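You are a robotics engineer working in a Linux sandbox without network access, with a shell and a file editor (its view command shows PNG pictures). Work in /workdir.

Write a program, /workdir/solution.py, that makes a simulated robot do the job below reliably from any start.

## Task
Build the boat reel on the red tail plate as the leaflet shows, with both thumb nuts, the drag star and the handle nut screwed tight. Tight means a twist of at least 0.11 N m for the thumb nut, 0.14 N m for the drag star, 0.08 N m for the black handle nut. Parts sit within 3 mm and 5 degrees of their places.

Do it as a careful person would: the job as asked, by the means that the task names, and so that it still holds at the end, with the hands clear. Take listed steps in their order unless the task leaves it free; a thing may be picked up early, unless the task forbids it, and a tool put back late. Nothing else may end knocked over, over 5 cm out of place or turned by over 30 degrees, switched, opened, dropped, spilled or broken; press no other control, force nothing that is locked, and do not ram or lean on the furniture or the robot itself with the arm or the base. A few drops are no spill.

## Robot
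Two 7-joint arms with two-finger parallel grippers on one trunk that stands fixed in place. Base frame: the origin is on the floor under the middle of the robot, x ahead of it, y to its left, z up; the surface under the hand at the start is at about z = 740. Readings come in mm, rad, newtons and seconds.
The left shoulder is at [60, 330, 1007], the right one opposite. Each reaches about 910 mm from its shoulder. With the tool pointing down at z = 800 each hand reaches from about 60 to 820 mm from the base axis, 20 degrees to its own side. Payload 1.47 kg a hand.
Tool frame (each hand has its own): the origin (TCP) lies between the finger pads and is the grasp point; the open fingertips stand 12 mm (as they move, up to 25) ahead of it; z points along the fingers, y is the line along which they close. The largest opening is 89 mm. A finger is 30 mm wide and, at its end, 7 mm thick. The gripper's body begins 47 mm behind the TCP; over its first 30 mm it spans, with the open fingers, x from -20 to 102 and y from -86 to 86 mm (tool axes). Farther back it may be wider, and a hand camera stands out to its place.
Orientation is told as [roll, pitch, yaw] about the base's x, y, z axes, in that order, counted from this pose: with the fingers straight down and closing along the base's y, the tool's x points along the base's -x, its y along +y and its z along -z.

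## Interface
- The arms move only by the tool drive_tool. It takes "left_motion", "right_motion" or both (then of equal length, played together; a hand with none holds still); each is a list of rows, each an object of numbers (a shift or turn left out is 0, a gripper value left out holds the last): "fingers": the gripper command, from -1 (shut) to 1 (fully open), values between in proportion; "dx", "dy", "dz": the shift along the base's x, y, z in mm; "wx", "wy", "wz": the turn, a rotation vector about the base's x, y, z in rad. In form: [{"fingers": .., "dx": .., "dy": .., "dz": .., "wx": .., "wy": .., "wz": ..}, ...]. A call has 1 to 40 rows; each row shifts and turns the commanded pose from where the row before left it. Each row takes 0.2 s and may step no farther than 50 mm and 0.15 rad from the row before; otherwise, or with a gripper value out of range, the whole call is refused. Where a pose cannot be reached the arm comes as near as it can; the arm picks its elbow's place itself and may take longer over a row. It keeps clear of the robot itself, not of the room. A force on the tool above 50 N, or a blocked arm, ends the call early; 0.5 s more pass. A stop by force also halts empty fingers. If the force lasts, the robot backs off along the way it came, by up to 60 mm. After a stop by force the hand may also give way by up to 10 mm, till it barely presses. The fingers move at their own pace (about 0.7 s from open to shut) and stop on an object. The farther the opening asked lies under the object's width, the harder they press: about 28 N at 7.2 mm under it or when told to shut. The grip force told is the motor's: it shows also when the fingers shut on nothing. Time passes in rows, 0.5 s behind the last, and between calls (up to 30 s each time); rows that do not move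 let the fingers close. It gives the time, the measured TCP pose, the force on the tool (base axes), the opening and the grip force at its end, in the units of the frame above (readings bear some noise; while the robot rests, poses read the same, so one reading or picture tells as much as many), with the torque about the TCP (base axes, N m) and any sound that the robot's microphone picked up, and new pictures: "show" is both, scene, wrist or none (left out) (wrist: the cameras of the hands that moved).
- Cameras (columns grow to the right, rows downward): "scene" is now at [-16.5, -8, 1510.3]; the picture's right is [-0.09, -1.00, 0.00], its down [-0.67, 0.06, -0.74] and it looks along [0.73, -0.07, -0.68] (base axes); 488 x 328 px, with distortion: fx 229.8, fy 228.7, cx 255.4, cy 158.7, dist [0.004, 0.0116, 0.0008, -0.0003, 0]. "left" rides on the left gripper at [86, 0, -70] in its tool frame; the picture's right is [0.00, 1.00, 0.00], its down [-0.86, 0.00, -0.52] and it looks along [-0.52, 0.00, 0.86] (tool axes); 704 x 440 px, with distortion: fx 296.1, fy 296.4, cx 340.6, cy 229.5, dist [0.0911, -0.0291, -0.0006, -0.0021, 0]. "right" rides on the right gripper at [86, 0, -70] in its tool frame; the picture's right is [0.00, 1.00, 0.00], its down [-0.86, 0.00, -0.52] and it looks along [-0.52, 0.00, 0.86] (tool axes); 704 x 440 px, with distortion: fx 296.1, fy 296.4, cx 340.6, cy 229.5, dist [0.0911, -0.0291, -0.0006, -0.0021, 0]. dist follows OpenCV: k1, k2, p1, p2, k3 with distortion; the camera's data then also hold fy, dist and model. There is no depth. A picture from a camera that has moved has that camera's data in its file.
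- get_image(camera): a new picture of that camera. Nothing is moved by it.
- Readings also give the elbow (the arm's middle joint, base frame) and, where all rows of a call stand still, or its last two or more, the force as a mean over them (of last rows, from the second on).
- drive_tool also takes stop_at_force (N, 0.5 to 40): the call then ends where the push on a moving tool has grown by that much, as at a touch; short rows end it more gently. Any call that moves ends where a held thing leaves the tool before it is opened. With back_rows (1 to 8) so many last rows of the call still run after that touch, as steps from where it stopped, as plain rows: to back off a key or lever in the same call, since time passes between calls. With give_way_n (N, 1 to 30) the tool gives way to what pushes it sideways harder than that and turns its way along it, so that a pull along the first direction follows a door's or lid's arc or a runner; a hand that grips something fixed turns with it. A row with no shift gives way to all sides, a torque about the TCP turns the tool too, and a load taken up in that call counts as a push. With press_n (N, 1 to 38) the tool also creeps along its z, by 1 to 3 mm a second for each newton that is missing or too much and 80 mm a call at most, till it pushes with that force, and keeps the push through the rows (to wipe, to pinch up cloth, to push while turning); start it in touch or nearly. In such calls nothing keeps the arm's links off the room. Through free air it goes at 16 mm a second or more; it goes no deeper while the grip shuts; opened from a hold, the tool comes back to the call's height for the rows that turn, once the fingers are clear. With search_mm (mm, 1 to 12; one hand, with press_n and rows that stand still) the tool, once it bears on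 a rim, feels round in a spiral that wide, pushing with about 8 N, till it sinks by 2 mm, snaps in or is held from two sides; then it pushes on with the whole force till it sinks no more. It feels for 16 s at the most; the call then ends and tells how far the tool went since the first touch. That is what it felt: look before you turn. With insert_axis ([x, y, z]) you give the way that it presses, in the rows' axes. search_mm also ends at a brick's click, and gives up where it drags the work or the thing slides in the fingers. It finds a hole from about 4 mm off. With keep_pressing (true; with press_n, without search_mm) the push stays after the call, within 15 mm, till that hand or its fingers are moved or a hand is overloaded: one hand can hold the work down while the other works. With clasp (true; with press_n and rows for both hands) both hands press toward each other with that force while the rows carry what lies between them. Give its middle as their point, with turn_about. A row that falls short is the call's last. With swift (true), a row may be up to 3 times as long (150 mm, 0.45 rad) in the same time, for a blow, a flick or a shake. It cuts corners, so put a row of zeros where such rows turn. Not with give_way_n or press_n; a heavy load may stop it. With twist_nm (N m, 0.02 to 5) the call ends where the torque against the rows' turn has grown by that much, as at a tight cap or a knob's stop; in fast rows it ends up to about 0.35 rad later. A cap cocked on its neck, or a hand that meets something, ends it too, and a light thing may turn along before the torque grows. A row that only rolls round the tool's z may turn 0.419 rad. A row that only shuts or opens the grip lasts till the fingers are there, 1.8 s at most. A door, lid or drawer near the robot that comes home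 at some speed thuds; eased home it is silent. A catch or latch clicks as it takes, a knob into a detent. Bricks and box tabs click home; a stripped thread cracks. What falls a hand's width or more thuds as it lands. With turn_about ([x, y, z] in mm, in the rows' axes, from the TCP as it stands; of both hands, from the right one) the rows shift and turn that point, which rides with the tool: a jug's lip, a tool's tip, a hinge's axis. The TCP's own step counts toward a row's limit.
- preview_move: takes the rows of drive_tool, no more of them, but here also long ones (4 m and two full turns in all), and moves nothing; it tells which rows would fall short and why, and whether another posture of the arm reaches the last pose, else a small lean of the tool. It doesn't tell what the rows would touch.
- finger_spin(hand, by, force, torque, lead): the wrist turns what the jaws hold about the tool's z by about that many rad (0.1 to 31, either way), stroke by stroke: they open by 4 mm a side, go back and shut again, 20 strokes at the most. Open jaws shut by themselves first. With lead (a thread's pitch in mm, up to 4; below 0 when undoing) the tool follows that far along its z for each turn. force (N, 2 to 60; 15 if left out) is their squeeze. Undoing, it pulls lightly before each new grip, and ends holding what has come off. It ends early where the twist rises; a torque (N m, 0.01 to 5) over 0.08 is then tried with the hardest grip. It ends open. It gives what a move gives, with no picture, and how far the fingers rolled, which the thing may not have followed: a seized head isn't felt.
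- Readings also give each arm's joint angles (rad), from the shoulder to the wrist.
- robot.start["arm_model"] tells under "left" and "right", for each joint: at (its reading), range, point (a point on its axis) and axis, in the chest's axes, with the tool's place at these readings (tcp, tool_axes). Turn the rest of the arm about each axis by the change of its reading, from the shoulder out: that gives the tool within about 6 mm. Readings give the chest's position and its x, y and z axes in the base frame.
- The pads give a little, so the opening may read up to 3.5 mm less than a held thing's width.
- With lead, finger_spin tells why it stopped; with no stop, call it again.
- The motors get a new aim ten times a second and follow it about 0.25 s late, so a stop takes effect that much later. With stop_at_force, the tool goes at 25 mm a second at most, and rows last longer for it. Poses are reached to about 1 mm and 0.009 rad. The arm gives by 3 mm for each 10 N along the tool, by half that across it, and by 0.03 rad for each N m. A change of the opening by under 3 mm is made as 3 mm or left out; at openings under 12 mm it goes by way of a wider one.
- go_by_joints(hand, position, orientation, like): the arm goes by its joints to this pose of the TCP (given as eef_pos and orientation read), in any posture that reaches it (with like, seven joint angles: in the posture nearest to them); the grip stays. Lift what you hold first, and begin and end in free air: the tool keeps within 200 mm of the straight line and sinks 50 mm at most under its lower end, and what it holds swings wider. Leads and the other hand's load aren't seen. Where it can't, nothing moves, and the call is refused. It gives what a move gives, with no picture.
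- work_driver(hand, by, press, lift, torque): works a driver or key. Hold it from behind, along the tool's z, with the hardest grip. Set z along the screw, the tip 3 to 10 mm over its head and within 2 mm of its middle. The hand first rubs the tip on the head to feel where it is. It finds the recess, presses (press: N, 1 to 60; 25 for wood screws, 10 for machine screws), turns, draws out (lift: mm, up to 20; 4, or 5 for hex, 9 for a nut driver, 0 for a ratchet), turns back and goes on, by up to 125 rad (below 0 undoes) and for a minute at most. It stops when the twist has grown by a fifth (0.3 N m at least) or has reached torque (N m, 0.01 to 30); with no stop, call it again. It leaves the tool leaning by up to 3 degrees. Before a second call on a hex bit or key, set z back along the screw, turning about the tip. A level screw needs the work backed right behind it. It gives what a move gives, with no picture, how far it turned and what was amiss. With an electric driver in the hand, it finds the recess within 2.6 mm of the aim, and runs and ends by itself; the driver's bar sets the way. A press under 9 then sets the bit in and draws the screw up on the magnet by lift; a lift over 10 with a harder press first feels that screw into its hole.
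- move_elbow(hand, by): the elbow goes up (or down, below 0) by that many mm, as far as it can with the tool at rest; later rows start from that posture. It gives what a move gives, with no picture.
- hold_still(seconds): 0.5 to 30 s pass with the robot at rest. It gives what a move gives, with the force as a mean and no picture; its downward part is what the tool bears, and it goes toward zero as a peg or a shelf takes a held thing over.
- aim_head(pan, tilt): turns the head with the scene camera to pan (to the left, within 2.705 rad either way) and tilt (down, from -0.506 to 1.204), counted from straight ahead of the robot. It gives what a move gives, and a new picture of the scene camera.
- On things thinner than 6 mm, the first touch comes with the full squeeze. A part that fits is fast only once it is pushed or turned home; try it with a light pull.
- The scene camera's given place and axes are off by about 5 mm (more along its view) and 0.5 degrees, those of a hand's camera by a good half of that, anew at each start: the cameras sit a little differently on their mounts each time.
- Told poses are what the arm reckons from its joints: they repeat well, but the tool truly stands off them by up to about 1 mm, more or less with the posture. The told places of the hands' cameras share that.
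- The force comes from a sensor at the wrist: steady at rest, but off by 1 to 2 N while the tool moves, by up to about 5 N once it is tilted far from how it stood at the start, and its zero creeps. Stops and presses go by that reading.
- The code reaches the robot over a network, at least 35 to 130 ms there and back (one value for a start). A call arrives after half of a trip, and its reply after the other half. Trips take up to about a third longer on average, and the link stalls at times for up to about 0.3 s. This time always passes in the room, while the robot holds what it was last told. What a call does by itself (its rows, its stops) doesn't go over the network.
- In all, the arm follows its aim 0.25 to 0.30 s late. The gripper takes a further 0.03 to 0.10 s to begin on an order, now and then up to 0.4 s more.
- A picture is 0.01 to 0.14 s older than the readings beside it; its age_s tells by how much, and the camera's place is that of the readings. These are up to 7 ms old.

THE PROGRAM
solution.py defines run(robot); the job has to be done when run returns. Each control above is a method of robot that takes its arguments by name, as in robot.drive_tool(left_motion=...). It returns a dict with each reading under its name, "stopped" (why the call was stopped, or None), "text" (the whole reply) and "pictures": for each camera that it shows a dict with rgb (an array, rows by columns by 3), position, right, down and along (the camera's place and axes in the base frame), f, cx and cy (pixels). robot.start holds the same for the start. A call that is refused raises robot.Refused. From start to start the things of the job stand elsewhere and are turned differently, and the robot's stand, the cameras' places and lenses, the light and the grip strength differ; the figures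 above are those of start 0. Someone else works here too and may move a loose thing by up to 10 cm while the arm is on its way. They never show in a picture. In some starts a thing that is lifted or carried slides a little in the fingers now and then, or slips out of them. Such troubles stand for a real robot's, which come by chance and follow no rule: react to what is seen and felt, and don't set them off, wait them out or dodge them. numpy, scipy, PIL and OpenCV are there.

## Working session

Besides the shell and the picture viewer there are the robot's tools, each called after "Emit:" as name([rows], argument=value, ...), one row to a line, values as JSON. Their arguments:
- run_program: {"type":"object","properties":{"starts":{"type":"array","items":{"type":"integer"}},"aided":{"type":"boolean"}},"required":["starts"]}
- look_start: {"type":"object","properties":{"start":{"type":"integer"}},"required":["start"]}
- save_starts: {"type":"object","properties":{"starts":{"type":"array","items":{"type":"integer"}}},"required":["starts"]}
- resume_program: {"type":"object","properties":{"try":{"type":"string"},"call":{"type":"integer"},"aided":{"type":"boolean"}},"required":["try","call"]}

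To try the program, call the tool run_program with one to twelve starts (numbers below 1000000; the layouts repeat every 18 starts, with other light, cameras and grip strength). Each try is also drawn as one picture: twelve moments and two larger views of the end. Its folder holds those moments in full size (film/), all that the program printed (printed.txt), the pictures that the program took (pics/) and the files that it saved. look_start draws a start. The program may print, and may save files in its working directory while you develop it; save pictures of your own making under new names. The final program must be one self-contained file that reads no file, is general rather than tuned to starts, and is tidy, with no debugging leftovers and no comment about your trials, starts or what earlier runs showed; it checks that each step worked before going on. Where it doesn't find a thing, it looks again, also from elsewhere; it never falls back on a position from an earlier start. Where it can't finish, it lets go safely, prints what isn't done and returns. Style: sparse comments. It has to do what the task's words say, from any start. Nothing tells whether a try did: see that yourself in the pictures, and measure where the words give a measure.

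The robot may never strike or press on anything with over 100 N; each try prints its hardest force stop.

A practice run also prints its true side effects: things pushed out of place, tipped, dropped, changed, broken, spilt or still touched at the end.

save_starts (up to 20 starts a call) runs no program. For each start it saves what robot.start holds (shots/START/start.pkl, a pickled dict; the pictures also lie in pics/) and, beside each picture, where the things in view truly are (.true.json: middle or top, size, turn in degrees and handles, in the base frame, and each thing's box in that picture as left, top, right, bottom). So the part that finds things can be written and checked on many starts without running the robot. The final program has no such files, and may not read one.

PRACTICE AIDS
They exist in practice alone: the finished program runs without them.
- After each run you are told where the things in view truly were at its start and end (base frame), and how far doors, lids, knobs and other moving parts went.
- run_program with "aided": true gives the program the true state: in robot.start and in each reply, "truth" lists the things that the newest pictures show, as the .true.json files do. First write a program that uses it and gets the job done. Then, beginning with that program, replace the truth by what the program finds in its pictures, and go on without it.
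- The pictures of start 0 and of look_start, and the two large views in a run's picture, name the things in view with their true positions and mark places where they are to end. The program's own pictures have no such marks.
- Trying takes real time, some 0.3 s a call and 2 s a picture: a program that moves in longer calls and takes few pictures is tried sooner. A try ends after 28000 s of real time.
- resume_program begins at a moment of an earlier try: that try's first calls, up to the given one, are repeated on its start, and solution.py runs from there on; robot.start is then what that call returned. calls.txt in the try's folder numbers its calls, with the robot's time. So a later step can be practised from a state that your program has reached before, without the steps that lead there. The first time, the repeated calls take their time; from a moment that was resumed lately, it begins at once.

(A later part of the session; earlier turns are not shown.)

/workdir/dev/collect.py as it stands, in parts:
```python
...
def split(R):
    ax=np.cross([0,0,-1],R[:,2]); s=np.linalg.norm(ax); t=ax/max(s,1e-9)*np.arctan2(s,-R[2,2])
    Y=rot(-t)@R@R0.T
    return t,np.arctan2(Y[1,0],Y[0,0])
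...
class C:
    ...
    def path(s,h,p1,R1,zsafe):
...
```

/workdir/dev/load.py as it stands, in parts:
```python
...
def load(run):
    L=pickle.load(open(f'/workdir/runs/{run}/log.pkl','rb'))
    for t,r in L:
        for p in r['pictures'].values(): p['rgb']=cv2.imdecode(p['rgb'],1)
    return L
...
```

View /workdir/runs/027_start90/film.png

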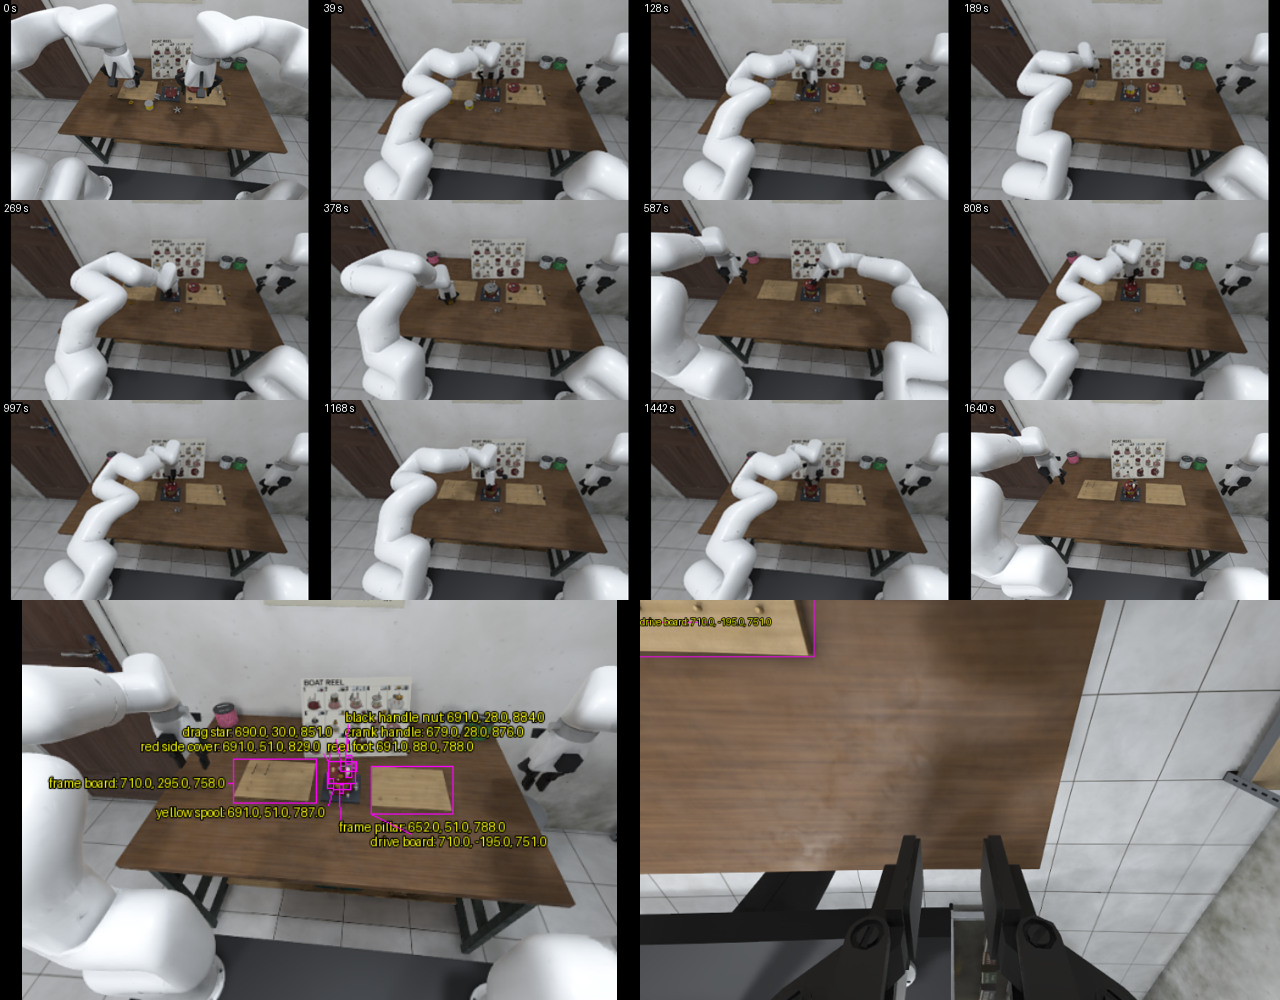

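View /workdir/runs/027_start95/film.png

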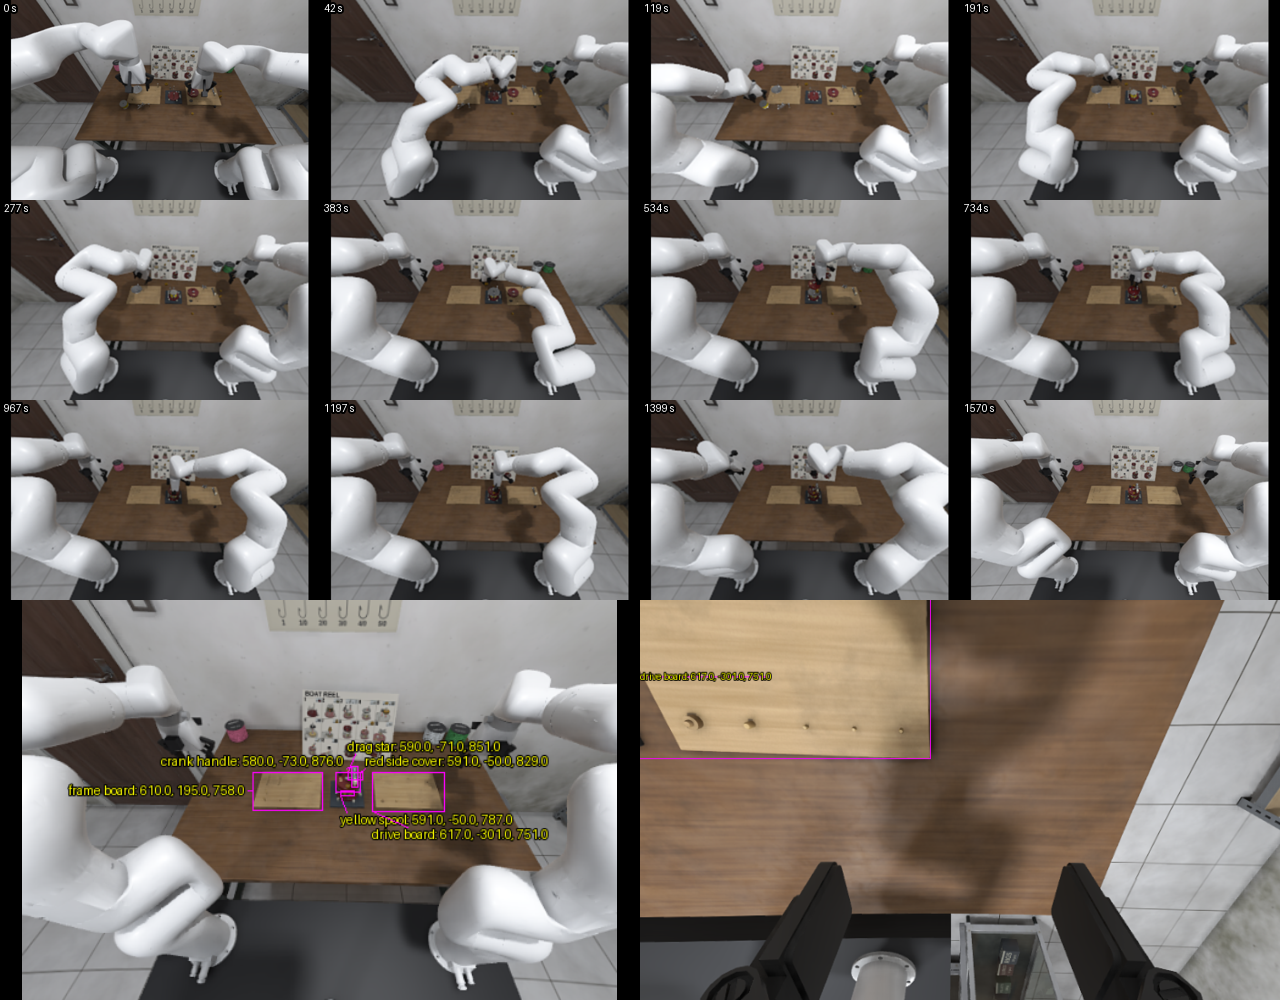

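View /workdir/runs/027_start97/film.png

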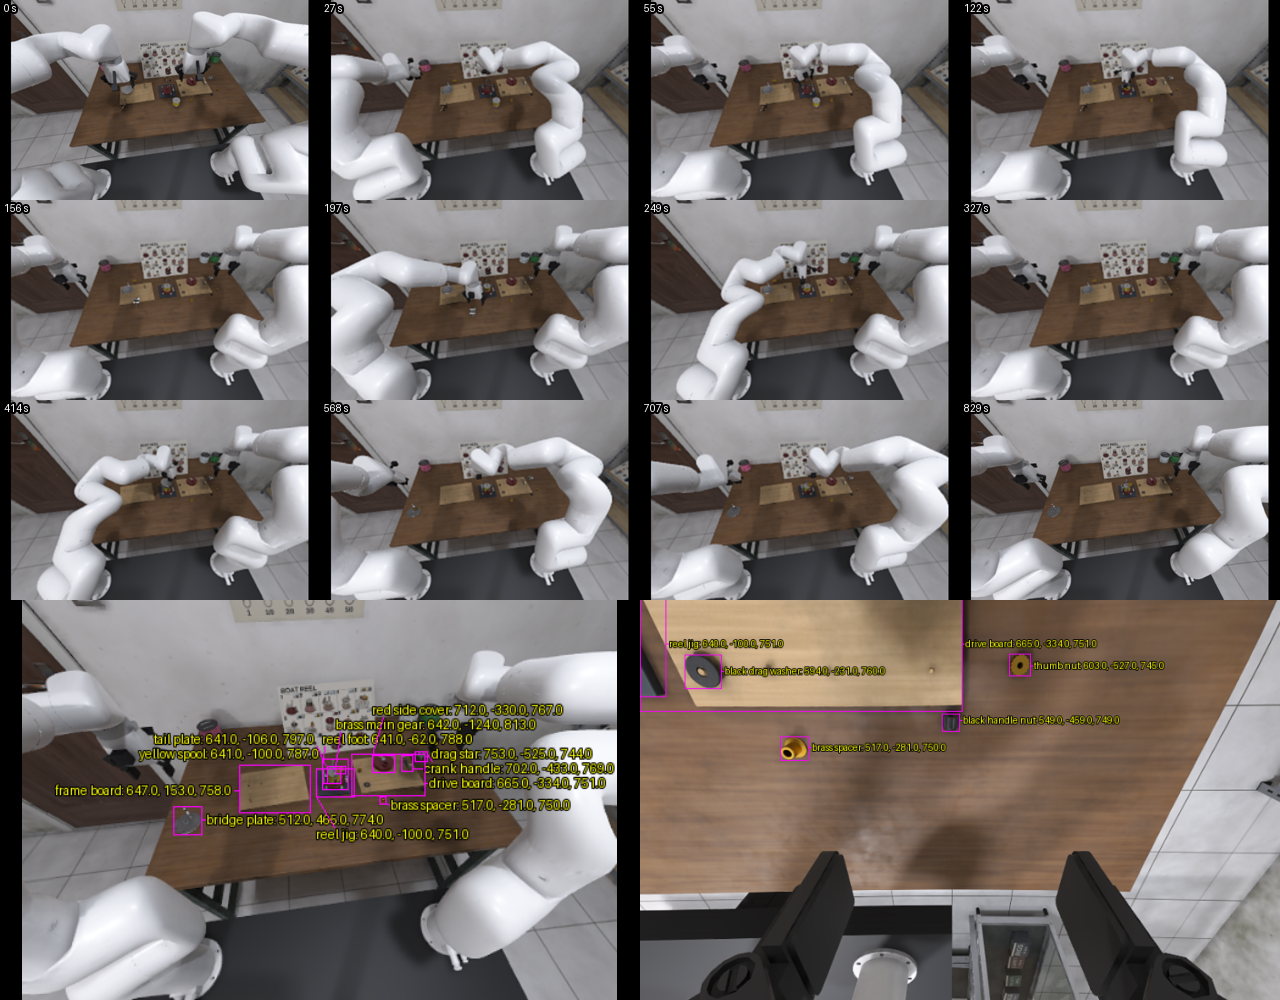

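```bash
cd /workdir && ls runs/027_start90/pics | tail -12; cat runs/027_start90/pics/$(ls runs/027_start90/pics | grep json | tail -1); echo; cat dev/wrap.py; cat dev/mkself.py; cat dev/mk.sh; ls dev /tmp/*.py; head -5 runs/027_start90/calls.txt; grep -v drive_tool runs/027_start90/calls.txt
```

```text
842_right.json
842_right.png
843_right.json
843_right.png
844_right.json
844_right.png
845_right.json
845_right.png
846_right.json
846_right.png
852_right.json
852_right.png
{"position": [706.2, 95.7, 1000.8], "right": [0.9668, -0.2555, 0.0008], "down": [-0.2388, -0.9023, 0.3589], "along": [-0.0909, -0.3471, -0.9334], "f": 296.1, "cx": 340.6, "cy": 229.5, "fy": 296.4, "dist": [0.0911, -0.0291, -0.0006, -0.0021, 0], "model": "radial", "age_s": 0.016}
"""Dev wrapper: logs calls and internal steps, checkpoints the Job, supports resume."""
import sys,os,pickle,time,json,traceback,shutil
for k in ('OMP_NUM_THREADS','OPENBLAS_NUM_THREADS'): os.environ[k]='1'
sys.path.insert(0,'/workdir/dev')
import numpy as np, cv2
cv2.setNumThreads(1)
import sol
from sol import *
from rec import Rec
np.set_printoptions(precision=1,suppress=True,linewidth=220)
TN={'spool':'yellow spool','foot':'reel foot','pillar':'frame pillar','bridge plate':'bridge plate','pinion':'steel pinion','main gear':'brass main gear','drag washer':'black drag washer','spacer':'brass spacer','side cover':'red side cover','thumb nut':'thumb nut','drag star':'drag star','crank':'crank handle','handle nut':'black handle nut'}
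R=None; TRUTH=[[]]; JOB=[None]
def note(*a): R.note('#',*a)
def f(v,d=1): return ' '.join('%.*f'%(d,a) for a in np.ravel(v))
def terr(p,T):
    if T is None: return 'None'
    c=apply(T,p.shape.centre); s='[%s] t%.0f y%.0f'%(f(c),np.degrees(tilt_of(T)),np.degrees(yaw_of(T)))
    ts=[t for t in TRUTH[0] if t['name']==TN[p.name]]
    if not ts: return s
    t=min(ts,key=lambda t:norm(t['centre']-c))
    return s+' TRUE d[%s] t%d y%d z%.0f'%(f(t['centre']-c),t['tilt'],np.degrees(wrap(np.radians(t['yaw']+(0 if p.spins==5 else 90)))),t['foot_top_z'][0])
def desc(arm,T):
    l,y=lean_and_yaw(T); sp,ro,be=arm.posture(T); return '[%s ln%.0f sp%.0f ro%.1f]'%(f(T[:3,3],0),np.degrees(norm(l)),sp,ro)
def state(j):
    ix=lambda p:None if p is None else j.parts.index(p)
    d={k:v for k,v in j.__dict__.items() if k not in('robot','parts','built','planks','arms','busy','views','rng')}
    return dict(d=d,poses=[p.pose for p in j.parts],built=[ix(p) for p in j.built],planks=[T for _,T in j.planks],busy=j.busy and j.busy.name,rng=j.rng,
        arms=[dict(aim=a.aim,fix=a.camera.fix,white=a.camera.white,held=ix(a.held),grip=a.grip) for a in j.arms])
def restore(j,s):
    j.__dict__.update(s['d']); j.rng=s['rng']
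    for p,T in zip(j.parts,s['poses']): p.pose=T
    j.built=[j.parts[i] for i in s['built']]; j.planks=list(zip(PLANKS.values(),s['planks']))
    for a,t in zip(j.arms,s['arms']):
        a.aim,a.grip=t['aim'],t['grip']; a.camera.fix,a.camera.white=t['fix'],t['white']; a.held=None if t['held'] is None else j.parts[t['held']]
        if a.name==s['busy']: j.busy=a
def hook(cls,name,after=None,before=None):
    if not hasattr(cls,name): return
    g=getattr(cls,name)
    def h(*a,**k):
        b=before(*a,**k) if before else None; t=time.process_time()
        r=g(*a,**k)
        if after:
            try: after(r,b,time.process_time()-t,*a,**k)
            except Exception: note('hook error',name,traceback.format_exc())
        return r
    setattr(cls,name,h)
def ck(j,p):
    R.tag=p.name.replace(' ','_'); pickle.dump(state(j),open('ck%d.pkl'%R.n,'wb')); note('FIT',p.name,'call',R.n)
    if len(j.built)>=STOP[0]: raise Stuck('dev stop')
STOP=[99]
def take(j,reply):
    if reply.get('pictures') and 'truth' in reply: TRUTH[0]=reply['truth']
    if 'out of reach' in reply['text']: note('REACH',[f(a.joints,2) for a in j.arms if a is j.busy])
def tail_err(j):
    ts=[t for t in TRUTH[0] if t['name']=='tail plate']
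    return '[%s] y%.1f'%(f(j.tail[:3,3]),np.degrees(yaw_of(j.tail)))+(' TRUE %s y%d z%d'%(f(np.array(ts[0]['centre'][:2])+[0,6],0),ts[0]['yaw']+90,ts[0]['foot_top_z'][0]) if ts else '')
hook(Job,'fit',before=ck)
hook(Rig,'take',before=take)
hook(Job,'survey',lambda r,b,t,j:[note('SURVEY %.0fs'%t,tail_err(j),*[f(a.camera.fix*[1,1,1,1e3,1e3,1e3,1e3]) for a in j.arms])]+[note('  ',p.name,terr(p,p.pose)) for p in j.parts])
hook(Job,'inspect',lambda r,b,t,j,p:note('INSPECT %.0fs'%t,p.name,r,terr(p,p.pose)))
hook(Job,'plan',lambda P,b,t,j,p,*a:note('PLAN NONE') if not P else note('PLAN %.0fs'%t,p.name,P.arm.name,'PARK' if P.parks else '','c%.1f'%P.cost,desc(P.arm,P.start@P.grasp),desc(P.arm,P.goal@P.grasp),'goal z%.0f t%.0f'%(P.goal[2,3],np.degrees(tilt_of(P.goal))),'tipz %.1f'%apply(P.grasp,(0,0,tip_of(p.width)))[2]))
hook(Job,'pick',lambda r,b,t,j,p,P:note('PICK',r))
hook(Job,'go',lambda r,b,t,j,a,T,*x,**k:r or note('GO FAILED',desc(a,T),f(a.joints,2)))
hook(Job,'refit_grip',lambda r,b,t,j,a,*x:note('GRIP moved',f(twist_of(inv(b)@a.grip)*[1,1,1,57,57,57]),'e%.2f n%.0f'%edge_fit(a.held.shape,a.tool@a.grip,j.views),terr(a.held,a.tool@a.grip)),lambda j,a,*x:a.grip)
hook(Job,'refit_reel',lambda r,b,t,j,*x:note('REEL',tail_err(j)))
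hook(Job,'insert',lambda r,b,t,j,a,L:note('INSERT',r,a.held and 'h%.1f'%(inv(j.tail@a.held.seat)@a.tool@a.grip)[2,3]))
hook(Job,'height_on_rod',lambda r,b,t,j,p,*a:note('HEIGHT',r,terr(p,p.pose)))
hook(Job,'screw',lambda r,b,t,j,p,*a:note('SCREWED',r,terr(p,p.pose)))
hook(Job,'bites',lambda r,b,t,j,a,w,o:note('BITES',r,'w%.1f'%w[2],o))
hook(Job,'caught',lambda r,b,t,j,a,w:note('CAUGHT',r,'h%.1f'%(inv(j.tail@a.held.seat)@a.tool@a.grip)[2,3]))
def slid(r,b,t,j,a,goal,step,force=None,**k):
    if step==1.2 and a.held: note('peck h%.1f'%(inv(j.tail@a.held.seat)@a.tool@a.grip)[2,3],'at',f(((inv(j.tail@a.held.seat)@a.tool@a.grip))[:2,3]),'F',f(a.force),'' if r else 'STOP')
hook(Job,'slide',slid)
hook(Job,'crank_yaw',lambda r,b,t,j,p:note('CRANK %.1f %.0fs'%(np.degrees(r),t),terr(p,p.pose),tail_err(j)))
def skew(deg):
    g=Job.insert
    Job.insert=lambda j,a,L:g(j,a,L@turn(z=np.radians(deg)) if a.held.name=='crank' else L)
    h=Job.height_on_rod
    def hr(j,p,x):
        if p.name!='crank': return h(j,p,x)
        s=p.seat; p.seat=s@turn(z=np.radians(deg)); r=h(j,p,x); p.seat=s; return r
    Job.height_on_rod=hr
hook(Job,'stroke',lambda r,b,t,j,a,ax,an,st,*x,**k:note('stroke %.2f/%.2f'%(r,an),st,k.get('twist_nm',''),'STOP' if j.stopped else '',f(ax[:2]),'F',f(a.force)))
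hook(Job,'tighten',lambda r,b,t,j,*a:note('TIGHTEN %.2f rad %.3f'%r))
def traced(name):
    g=getattr(Job,name)
    def h(j):
        try: return g(j)
        except Exception: note(traceback.format_exc()); raise
    setattr(Job,name,h)
traced('build'); traced('finish')
hook(sol,'plan_strokes',lambda S,b,t,p,seat,*a:note('STROKES',S and (S[0].name,'%.0f deg'%np.degrees(S[2]-S[3]),desc(S[0],seat@turn(z=S[2])@S[1]))))
def main(robot,ckpt=None,stop=99,skews={}):
    global R
    n=int(os.getcwd().split('start')[-1].split('/')[0] or 0)
    if n in skews: skew(skews[n])
    STOP[0]=stop
    R=Rec(robot,int(ckpt.split('/ck')[1]) if ckpt else 0)
    if ckpt:
        R.start={**robot.start,'pictures':pickle.load(open('/workdir/shots/0/start.pkl','rb'))['pictures']}
        hook(Job,'__init__',lambda r,b,t,j,*a:restore(j,pickle.load(open('/workdir/runs/%s.pkl'%ckpt,'rb'))))
    try: sol.run(R)
    except Exception: note(traceback.format_exc()); print(traceback.format_exc()[-600:])
    note('END cpu %.0f'%time.process_time())
"""Writes a self-contained solution.py with the logging wrapper embedded."""
import sys; sys.path.insert(0,'/workdir/dev')
from build import build
sol=build(); rec=open('/workdir/dev/rec.py').read(); wrap=open('/workdir/dev/wrap.py').read().replace("sys.path.insert(0,'/workdir/dev')\n","")
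rec=rec[:rec.index('def stream')]
a=wrap.index('    if ckpt:\n'); b=wrap.index('    try: sol.run(R)'); wrap=wrap[:a]+wrap[b:]
open('/workdir/solution.py','w').write(f'''import os, sys, types
for k in ('OMP_NUM_THREADS','OPENBLAS_NUM_THREADS'): os.environ[k]='1'
def load(name, source):
    sys.modules[name] = module = types.ModuleType(name)
    exec(compile(source, name, 'exec'), module.__dict__)
    return module
load('sol', {sol!r})
load('rec', {rec!r})
wrap = load('wrap', {wrap!r})
def run(robot): wrap.main(robot,{sys.argv[1] if sys.argv[1:] else ''})
''')
#!/bin/bash
# mk.sh [args for wrap.main]
cd /workdir; python3 dev/build.py; python3 -m pyflakes dev/sol.py 2>/dev/null
printf "import sys; sys.path.insert(0,'/workdir/dev')\nimport wrap\ndef run(robot): wrap.main(robot,%s)\n" "$1" > solution.py
/tmp/b1.py
/tmp/b2.py
/tmp/bt.py
/tmp/c.py
/tmp/cr.py
/tmp/cum.py
/tmp/cv.py
/tmp/cz.py
/tmp/cz2.py
/tmp/d.py
/tmp/dry.py
/tmp/e.py
/tmp/e1.py
/tmp/e2.py
/tmp/e3.py
/tmp/ex.py
/tmp/f.py
/tmp/g.py
/tmp/h.py
/tmp/i.py
/tmp/ins.py
/tmp/j.py
/tmp/k.py
/tmp/keep.py
/tmp/m.py
/tmp/nuts.py
/tmp/p1.py
/tmp/p2.py
/tmp/p3.py
/tmp/pk.py
/tmp/sl.py
/tmp/sol_018.py
/tmp/sp.py
/tmp/sp2.py
/tmp/sp3.py
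/tmp/sp4.py
/tmp/st.py
/tmp/sw.py
/tmp/t.py
/tmp/ti.py
/tmp/tl.py
/tmp/tot.py
/tmp/tr.py
/tmp/tr2.py
/tmp/tr3.py
/tmp/tt.py
/tmp/v1.py
/tmp/v2.py
/tmp/v3.py
/tmp/v4.py
/tmp/v5.py

dev:
__pycache__
a1.py
build.py
cam0.py
collect.py
data.py
dims.py
ed.py
hov.py
lg.sh
load.py
mk.sh
mkself.py
ns.sh
p2.txt
phys.py
prep.py
rec.py
replay.py
scene.py
scenes.pkl
self_022.py
side.py
sol.py
src_026
up.py
wrap.py
xp.py
1 3.3 s go_by_joints
2 6.5 s go_by_joints
3 9.1 s drive_tool
4 10.8 s drive_tool
5 12.5 s drive_tool
1 3.3 s go_by_joints
2 6.5 s go_by_joints
```

```bash
cd /workdir && cat > /tmp/cs.py <<'E'
import sys,glob,os,json,cv2,numpy as np
run,a,b=sys.argv[1],int(sys.argv[2]),int(sys.argv[3]); cols=int(sys.argv[4]) if len(sys.argv)>4 else 4
sc=float(sys.argv[5]) if len(sys.argv)>5 else 0.5
fs=[f for f in sorted(glob.glob(f'/workdir/runs/{run}/pics/*.png'),key=lambda f:(int(os.path.basename(f).split('_')[0]),f)) if a<=int(os.path.basename(f).split('_')[0])<=b and 'scene' not in f]
ims=[]
for f in fs:
    im=cv2.resize(cv2.imread(f),None,fx=sc,fy=sc,interpolation=cv2.INTER_AREA); j=json.load(open(f[:-3]+'json'))
    cv2.putText(im,os.path.basename(f)[:-4]+' %d %d %d'%tuple(j['position']),(3,14),0,0.45,(0,255,255),1); ims.append(im)
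while len(ims)%cols: ims.append(np.zeros_like(ims[0]))
cv2.imwrite('/workdir/v/cs.png',np.vstack([np.hstack(ims[i:i+cols]) for i in range(0,len(ims),cols)])); print(len(fs))
E
for s in 97 95 90; do echo == $s; ls runs/027_start$s/pics | grep png | sort -n | sed 's/.png//;s/_left/L/;s/_right/R/' | tr '\n' ' '; echo; done; sed -n 150,200p runs/027_start97/calls.txt | tr '\n' ';' | sed 's/ s drive_tool//g'
```

```text
== 97
000L 000R 000_scene 004L 004R 005L 005R 006L 006R 008L 008R 009L 009R 010L 010R 012L 012R 013L 013R 014L 014R 015L 015R 017L 017R 018L 018R 022L 023L 025L 026L 029R 031R 032R 034R 035R 037R 038R 045R 053R 054R 056R 057R 063R 064R 066R 067R 070L 071L 072L 074L 075L 081L 086L 087L 089L 090L 091L 097L 102L 103L 104L 106L 111L 119L 120L 122R 123R 129R 136R 137R 138R 141L 146L 178L 180L 181L 182L 187L 193L 195R 196R 198R 203R 208R 213R 215L 216L 218L 223L 227L 230R 231R 237L 239L 239R 240L 240R 241L 241R 242L 242R 243L 243R 244L 244R 245L 245R 247L 247R 248L 248R 249L 249R 250L 250R 251L 251R 254L 255L 256L 262L 268L 271R 272R 274L 276L 276R 277L 277R 278L 278R 279L 279R 280L 280R 281L 281R 282L 282R 283L 283R 284L 284R 286L 286R 287L 287R 288L 288R 291L 291R 292L 292R 293L 293R 294L 294R 295L 295R 296L 296R 297L 297R 299L 299R 300L 300R 301L 301R 302L 302R 303L 303R 306L 306R 307L 307R 308L 308R 309L 309R 310L 310R 311L 311R 312L 312R 313L 313R 315L 315R 316L 316R 317L 317R 318L 318R 321L 321R 322L 322R 323L 323R 324L 324R 325L 325R 326L 326R 327L 327R 328L 328R 329L 329R 330L 330R 332L 332R 333L 333R 337L 337R 338L 338R 339L 339R 340L 340R 341L 341R 342L 342R 343L 343R 344L 344R 345L 345R 346L 346R 347L 347R 348L 348R 
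== 95
000L 000R 000_scene 004L 004R 005L 005R 006L 006R 008L 008R 009L 009R 010L 010R 012L 012R 013L 013R 014L 014R 015L 015R 017L 017R 018L 018R 022L 023L 025L 026L 029R 031R 032R 034R 035R 037R 040L 041L 048L 056L 057L 059L 060L 066L 074L 075L 076L 078L 084L 091L 092L 094L 095L 101L 108L 109L 110L 112L 113L 118L 124L 125L 128R 129R 130R 136R 154R 156R 157R 158R 159R 165R 172R 173R 174R 175R 182R 183R 184R 189R 201R 202R 203R 204R 206R 211R 218R 219R 220R 221R 226R 271R 272R 273R 274R 279R 290R 393R 394R 395R 401R 411R 514R 544R 575R 576R 577R 582R 590R 639R 640R 641R 646R 654R 655R 656R 657R 658R 663R 677L 682L 684R 685R 687L 687R 688L 688R 689L 689R 690L 690R 691L 691R 692L 692R 693L 693R 694L 694R 695L 695R 696L 696R 697L 697R 698L 698R 702R 704L 706R 707R 709L 709R 710L 710R 711L 711R 712L 712R 713L 713R 714L 714R 715L 715R 716L 716R 717L 717R 718L 718R 719L 719R 720L 720R 723L 723R 724L 724R 726L 726R 727L 727R 728L 728R 729L 729R 730L 730R 731L 731R 732L 732R 733L 733R 734L 734R 735L 735R 738L 738R 739L 739R 740L 740R 741L 741R 742L 742R 743L 743R 744L 744R 745L 745R 746L 746R 747L 747R 748L 748R 749L 749R 752L 752R 753L 753R 754L 754R 755L 755R 756L 756R 757L 757R 759L 759R 760L 760R 761L 761R 762L 762R 763L 763R 764L 764R 
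== 90
000L 000R 000_scene 004L 004R 005L 005R 006L 006R 008L 008R 009L 009R 010L 010R 011L 011R 013L 013R 014L 014R 015L 015R 017L 017R 018L 018R 022L 024L 025L 027L 029R 031R 032R 033R 035R 037R 040L 046L 054L 055L 057L 058L 059L 066L 072L 073L 074L 076L 082L 090L 091L 093L 094L 100L 117L 118L 119L 120L 126L 140L 141L 143L 144L 149L 155L 157R 160L 161L 162L 163L 164L 170L 177L 178L 179L 180L 186L 192L 193L 196R 197R 202R 209R 210R 211R 212R 217R 277R 310R 314R 315R 316R 319L 324L 349L 351R 352R 354R 359R 370L 554L 555L 556L 562L 595L 697L 731L 762L 763L 764L 769L 779L 830R 831R 832R 837R 842R 843R 844R 845R 846R 852R 
150 405.4;151 407.8;152 408.8;153 411.0;154 414.4;155 415.5;156 416.3;157 423.4;158 424.4;159 426.6;160 430.3;161 433.0;162 436.4;163 440.7;164 442.8;165 445.2;166 446.2;167 448.4;168 451.7;169 452.9;170 453.7;171 457.6;172 458.6;173 460.8;174 465.5;175 469.5;176 473.5;177 476.8;178 479.1;179 482.0;180 485.7;181 491.0;182 493.0;183 495.4;184 496.6;185 498.8;186 503.4;187 504.5;188 505.2;189 510.5;190 511.9;191 517.2;192 520.7;193 525.0;194 529.5;195 534.8;196 539.8;197 545.0;198 549.7;199 554.0;200 556.6;
```

```bash
cd /workdir && python3 /tmp/cs.py 027_start97 136 231 4 0.5
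```

```text
24
```

View /workdir/v/cs.png

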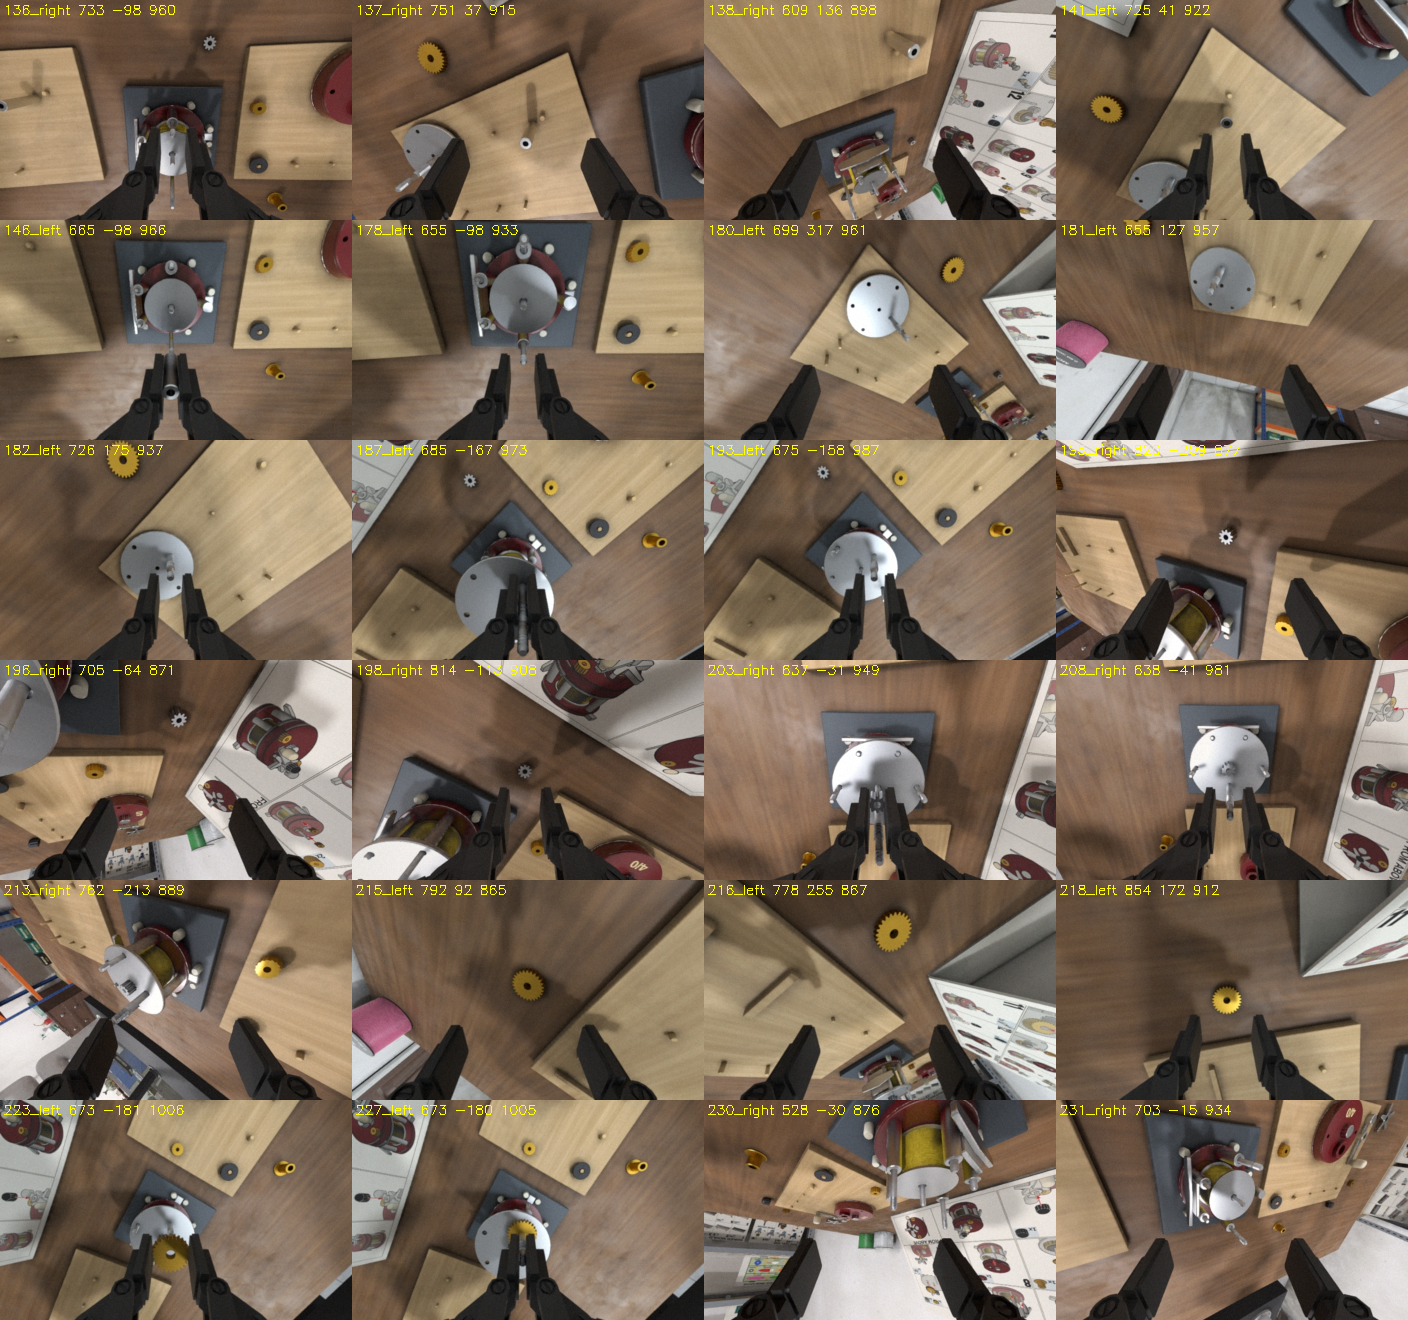

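```bash
cd /workdir && python3 - <<'E'
import cv2,numpy as np
a=[cv2.resize(cv2.imread(f'runs/027_start97/pics/{n}.png')[150:440,200:500],None,fx=2.2,fy=2.2,interpolation=cv2.INTER_CUBIC) for n in ('223_left','227_left')]
cv2.imwrite('v/a.png',np.hstack(a))
E
python3 /tmp/cs.py 027_start95 640 685 4 0.5; cp v/cs.png v/b.png; python3 /tmp/cs.py 027_start90 830 860 3 0.66
```

```text
13
10
```

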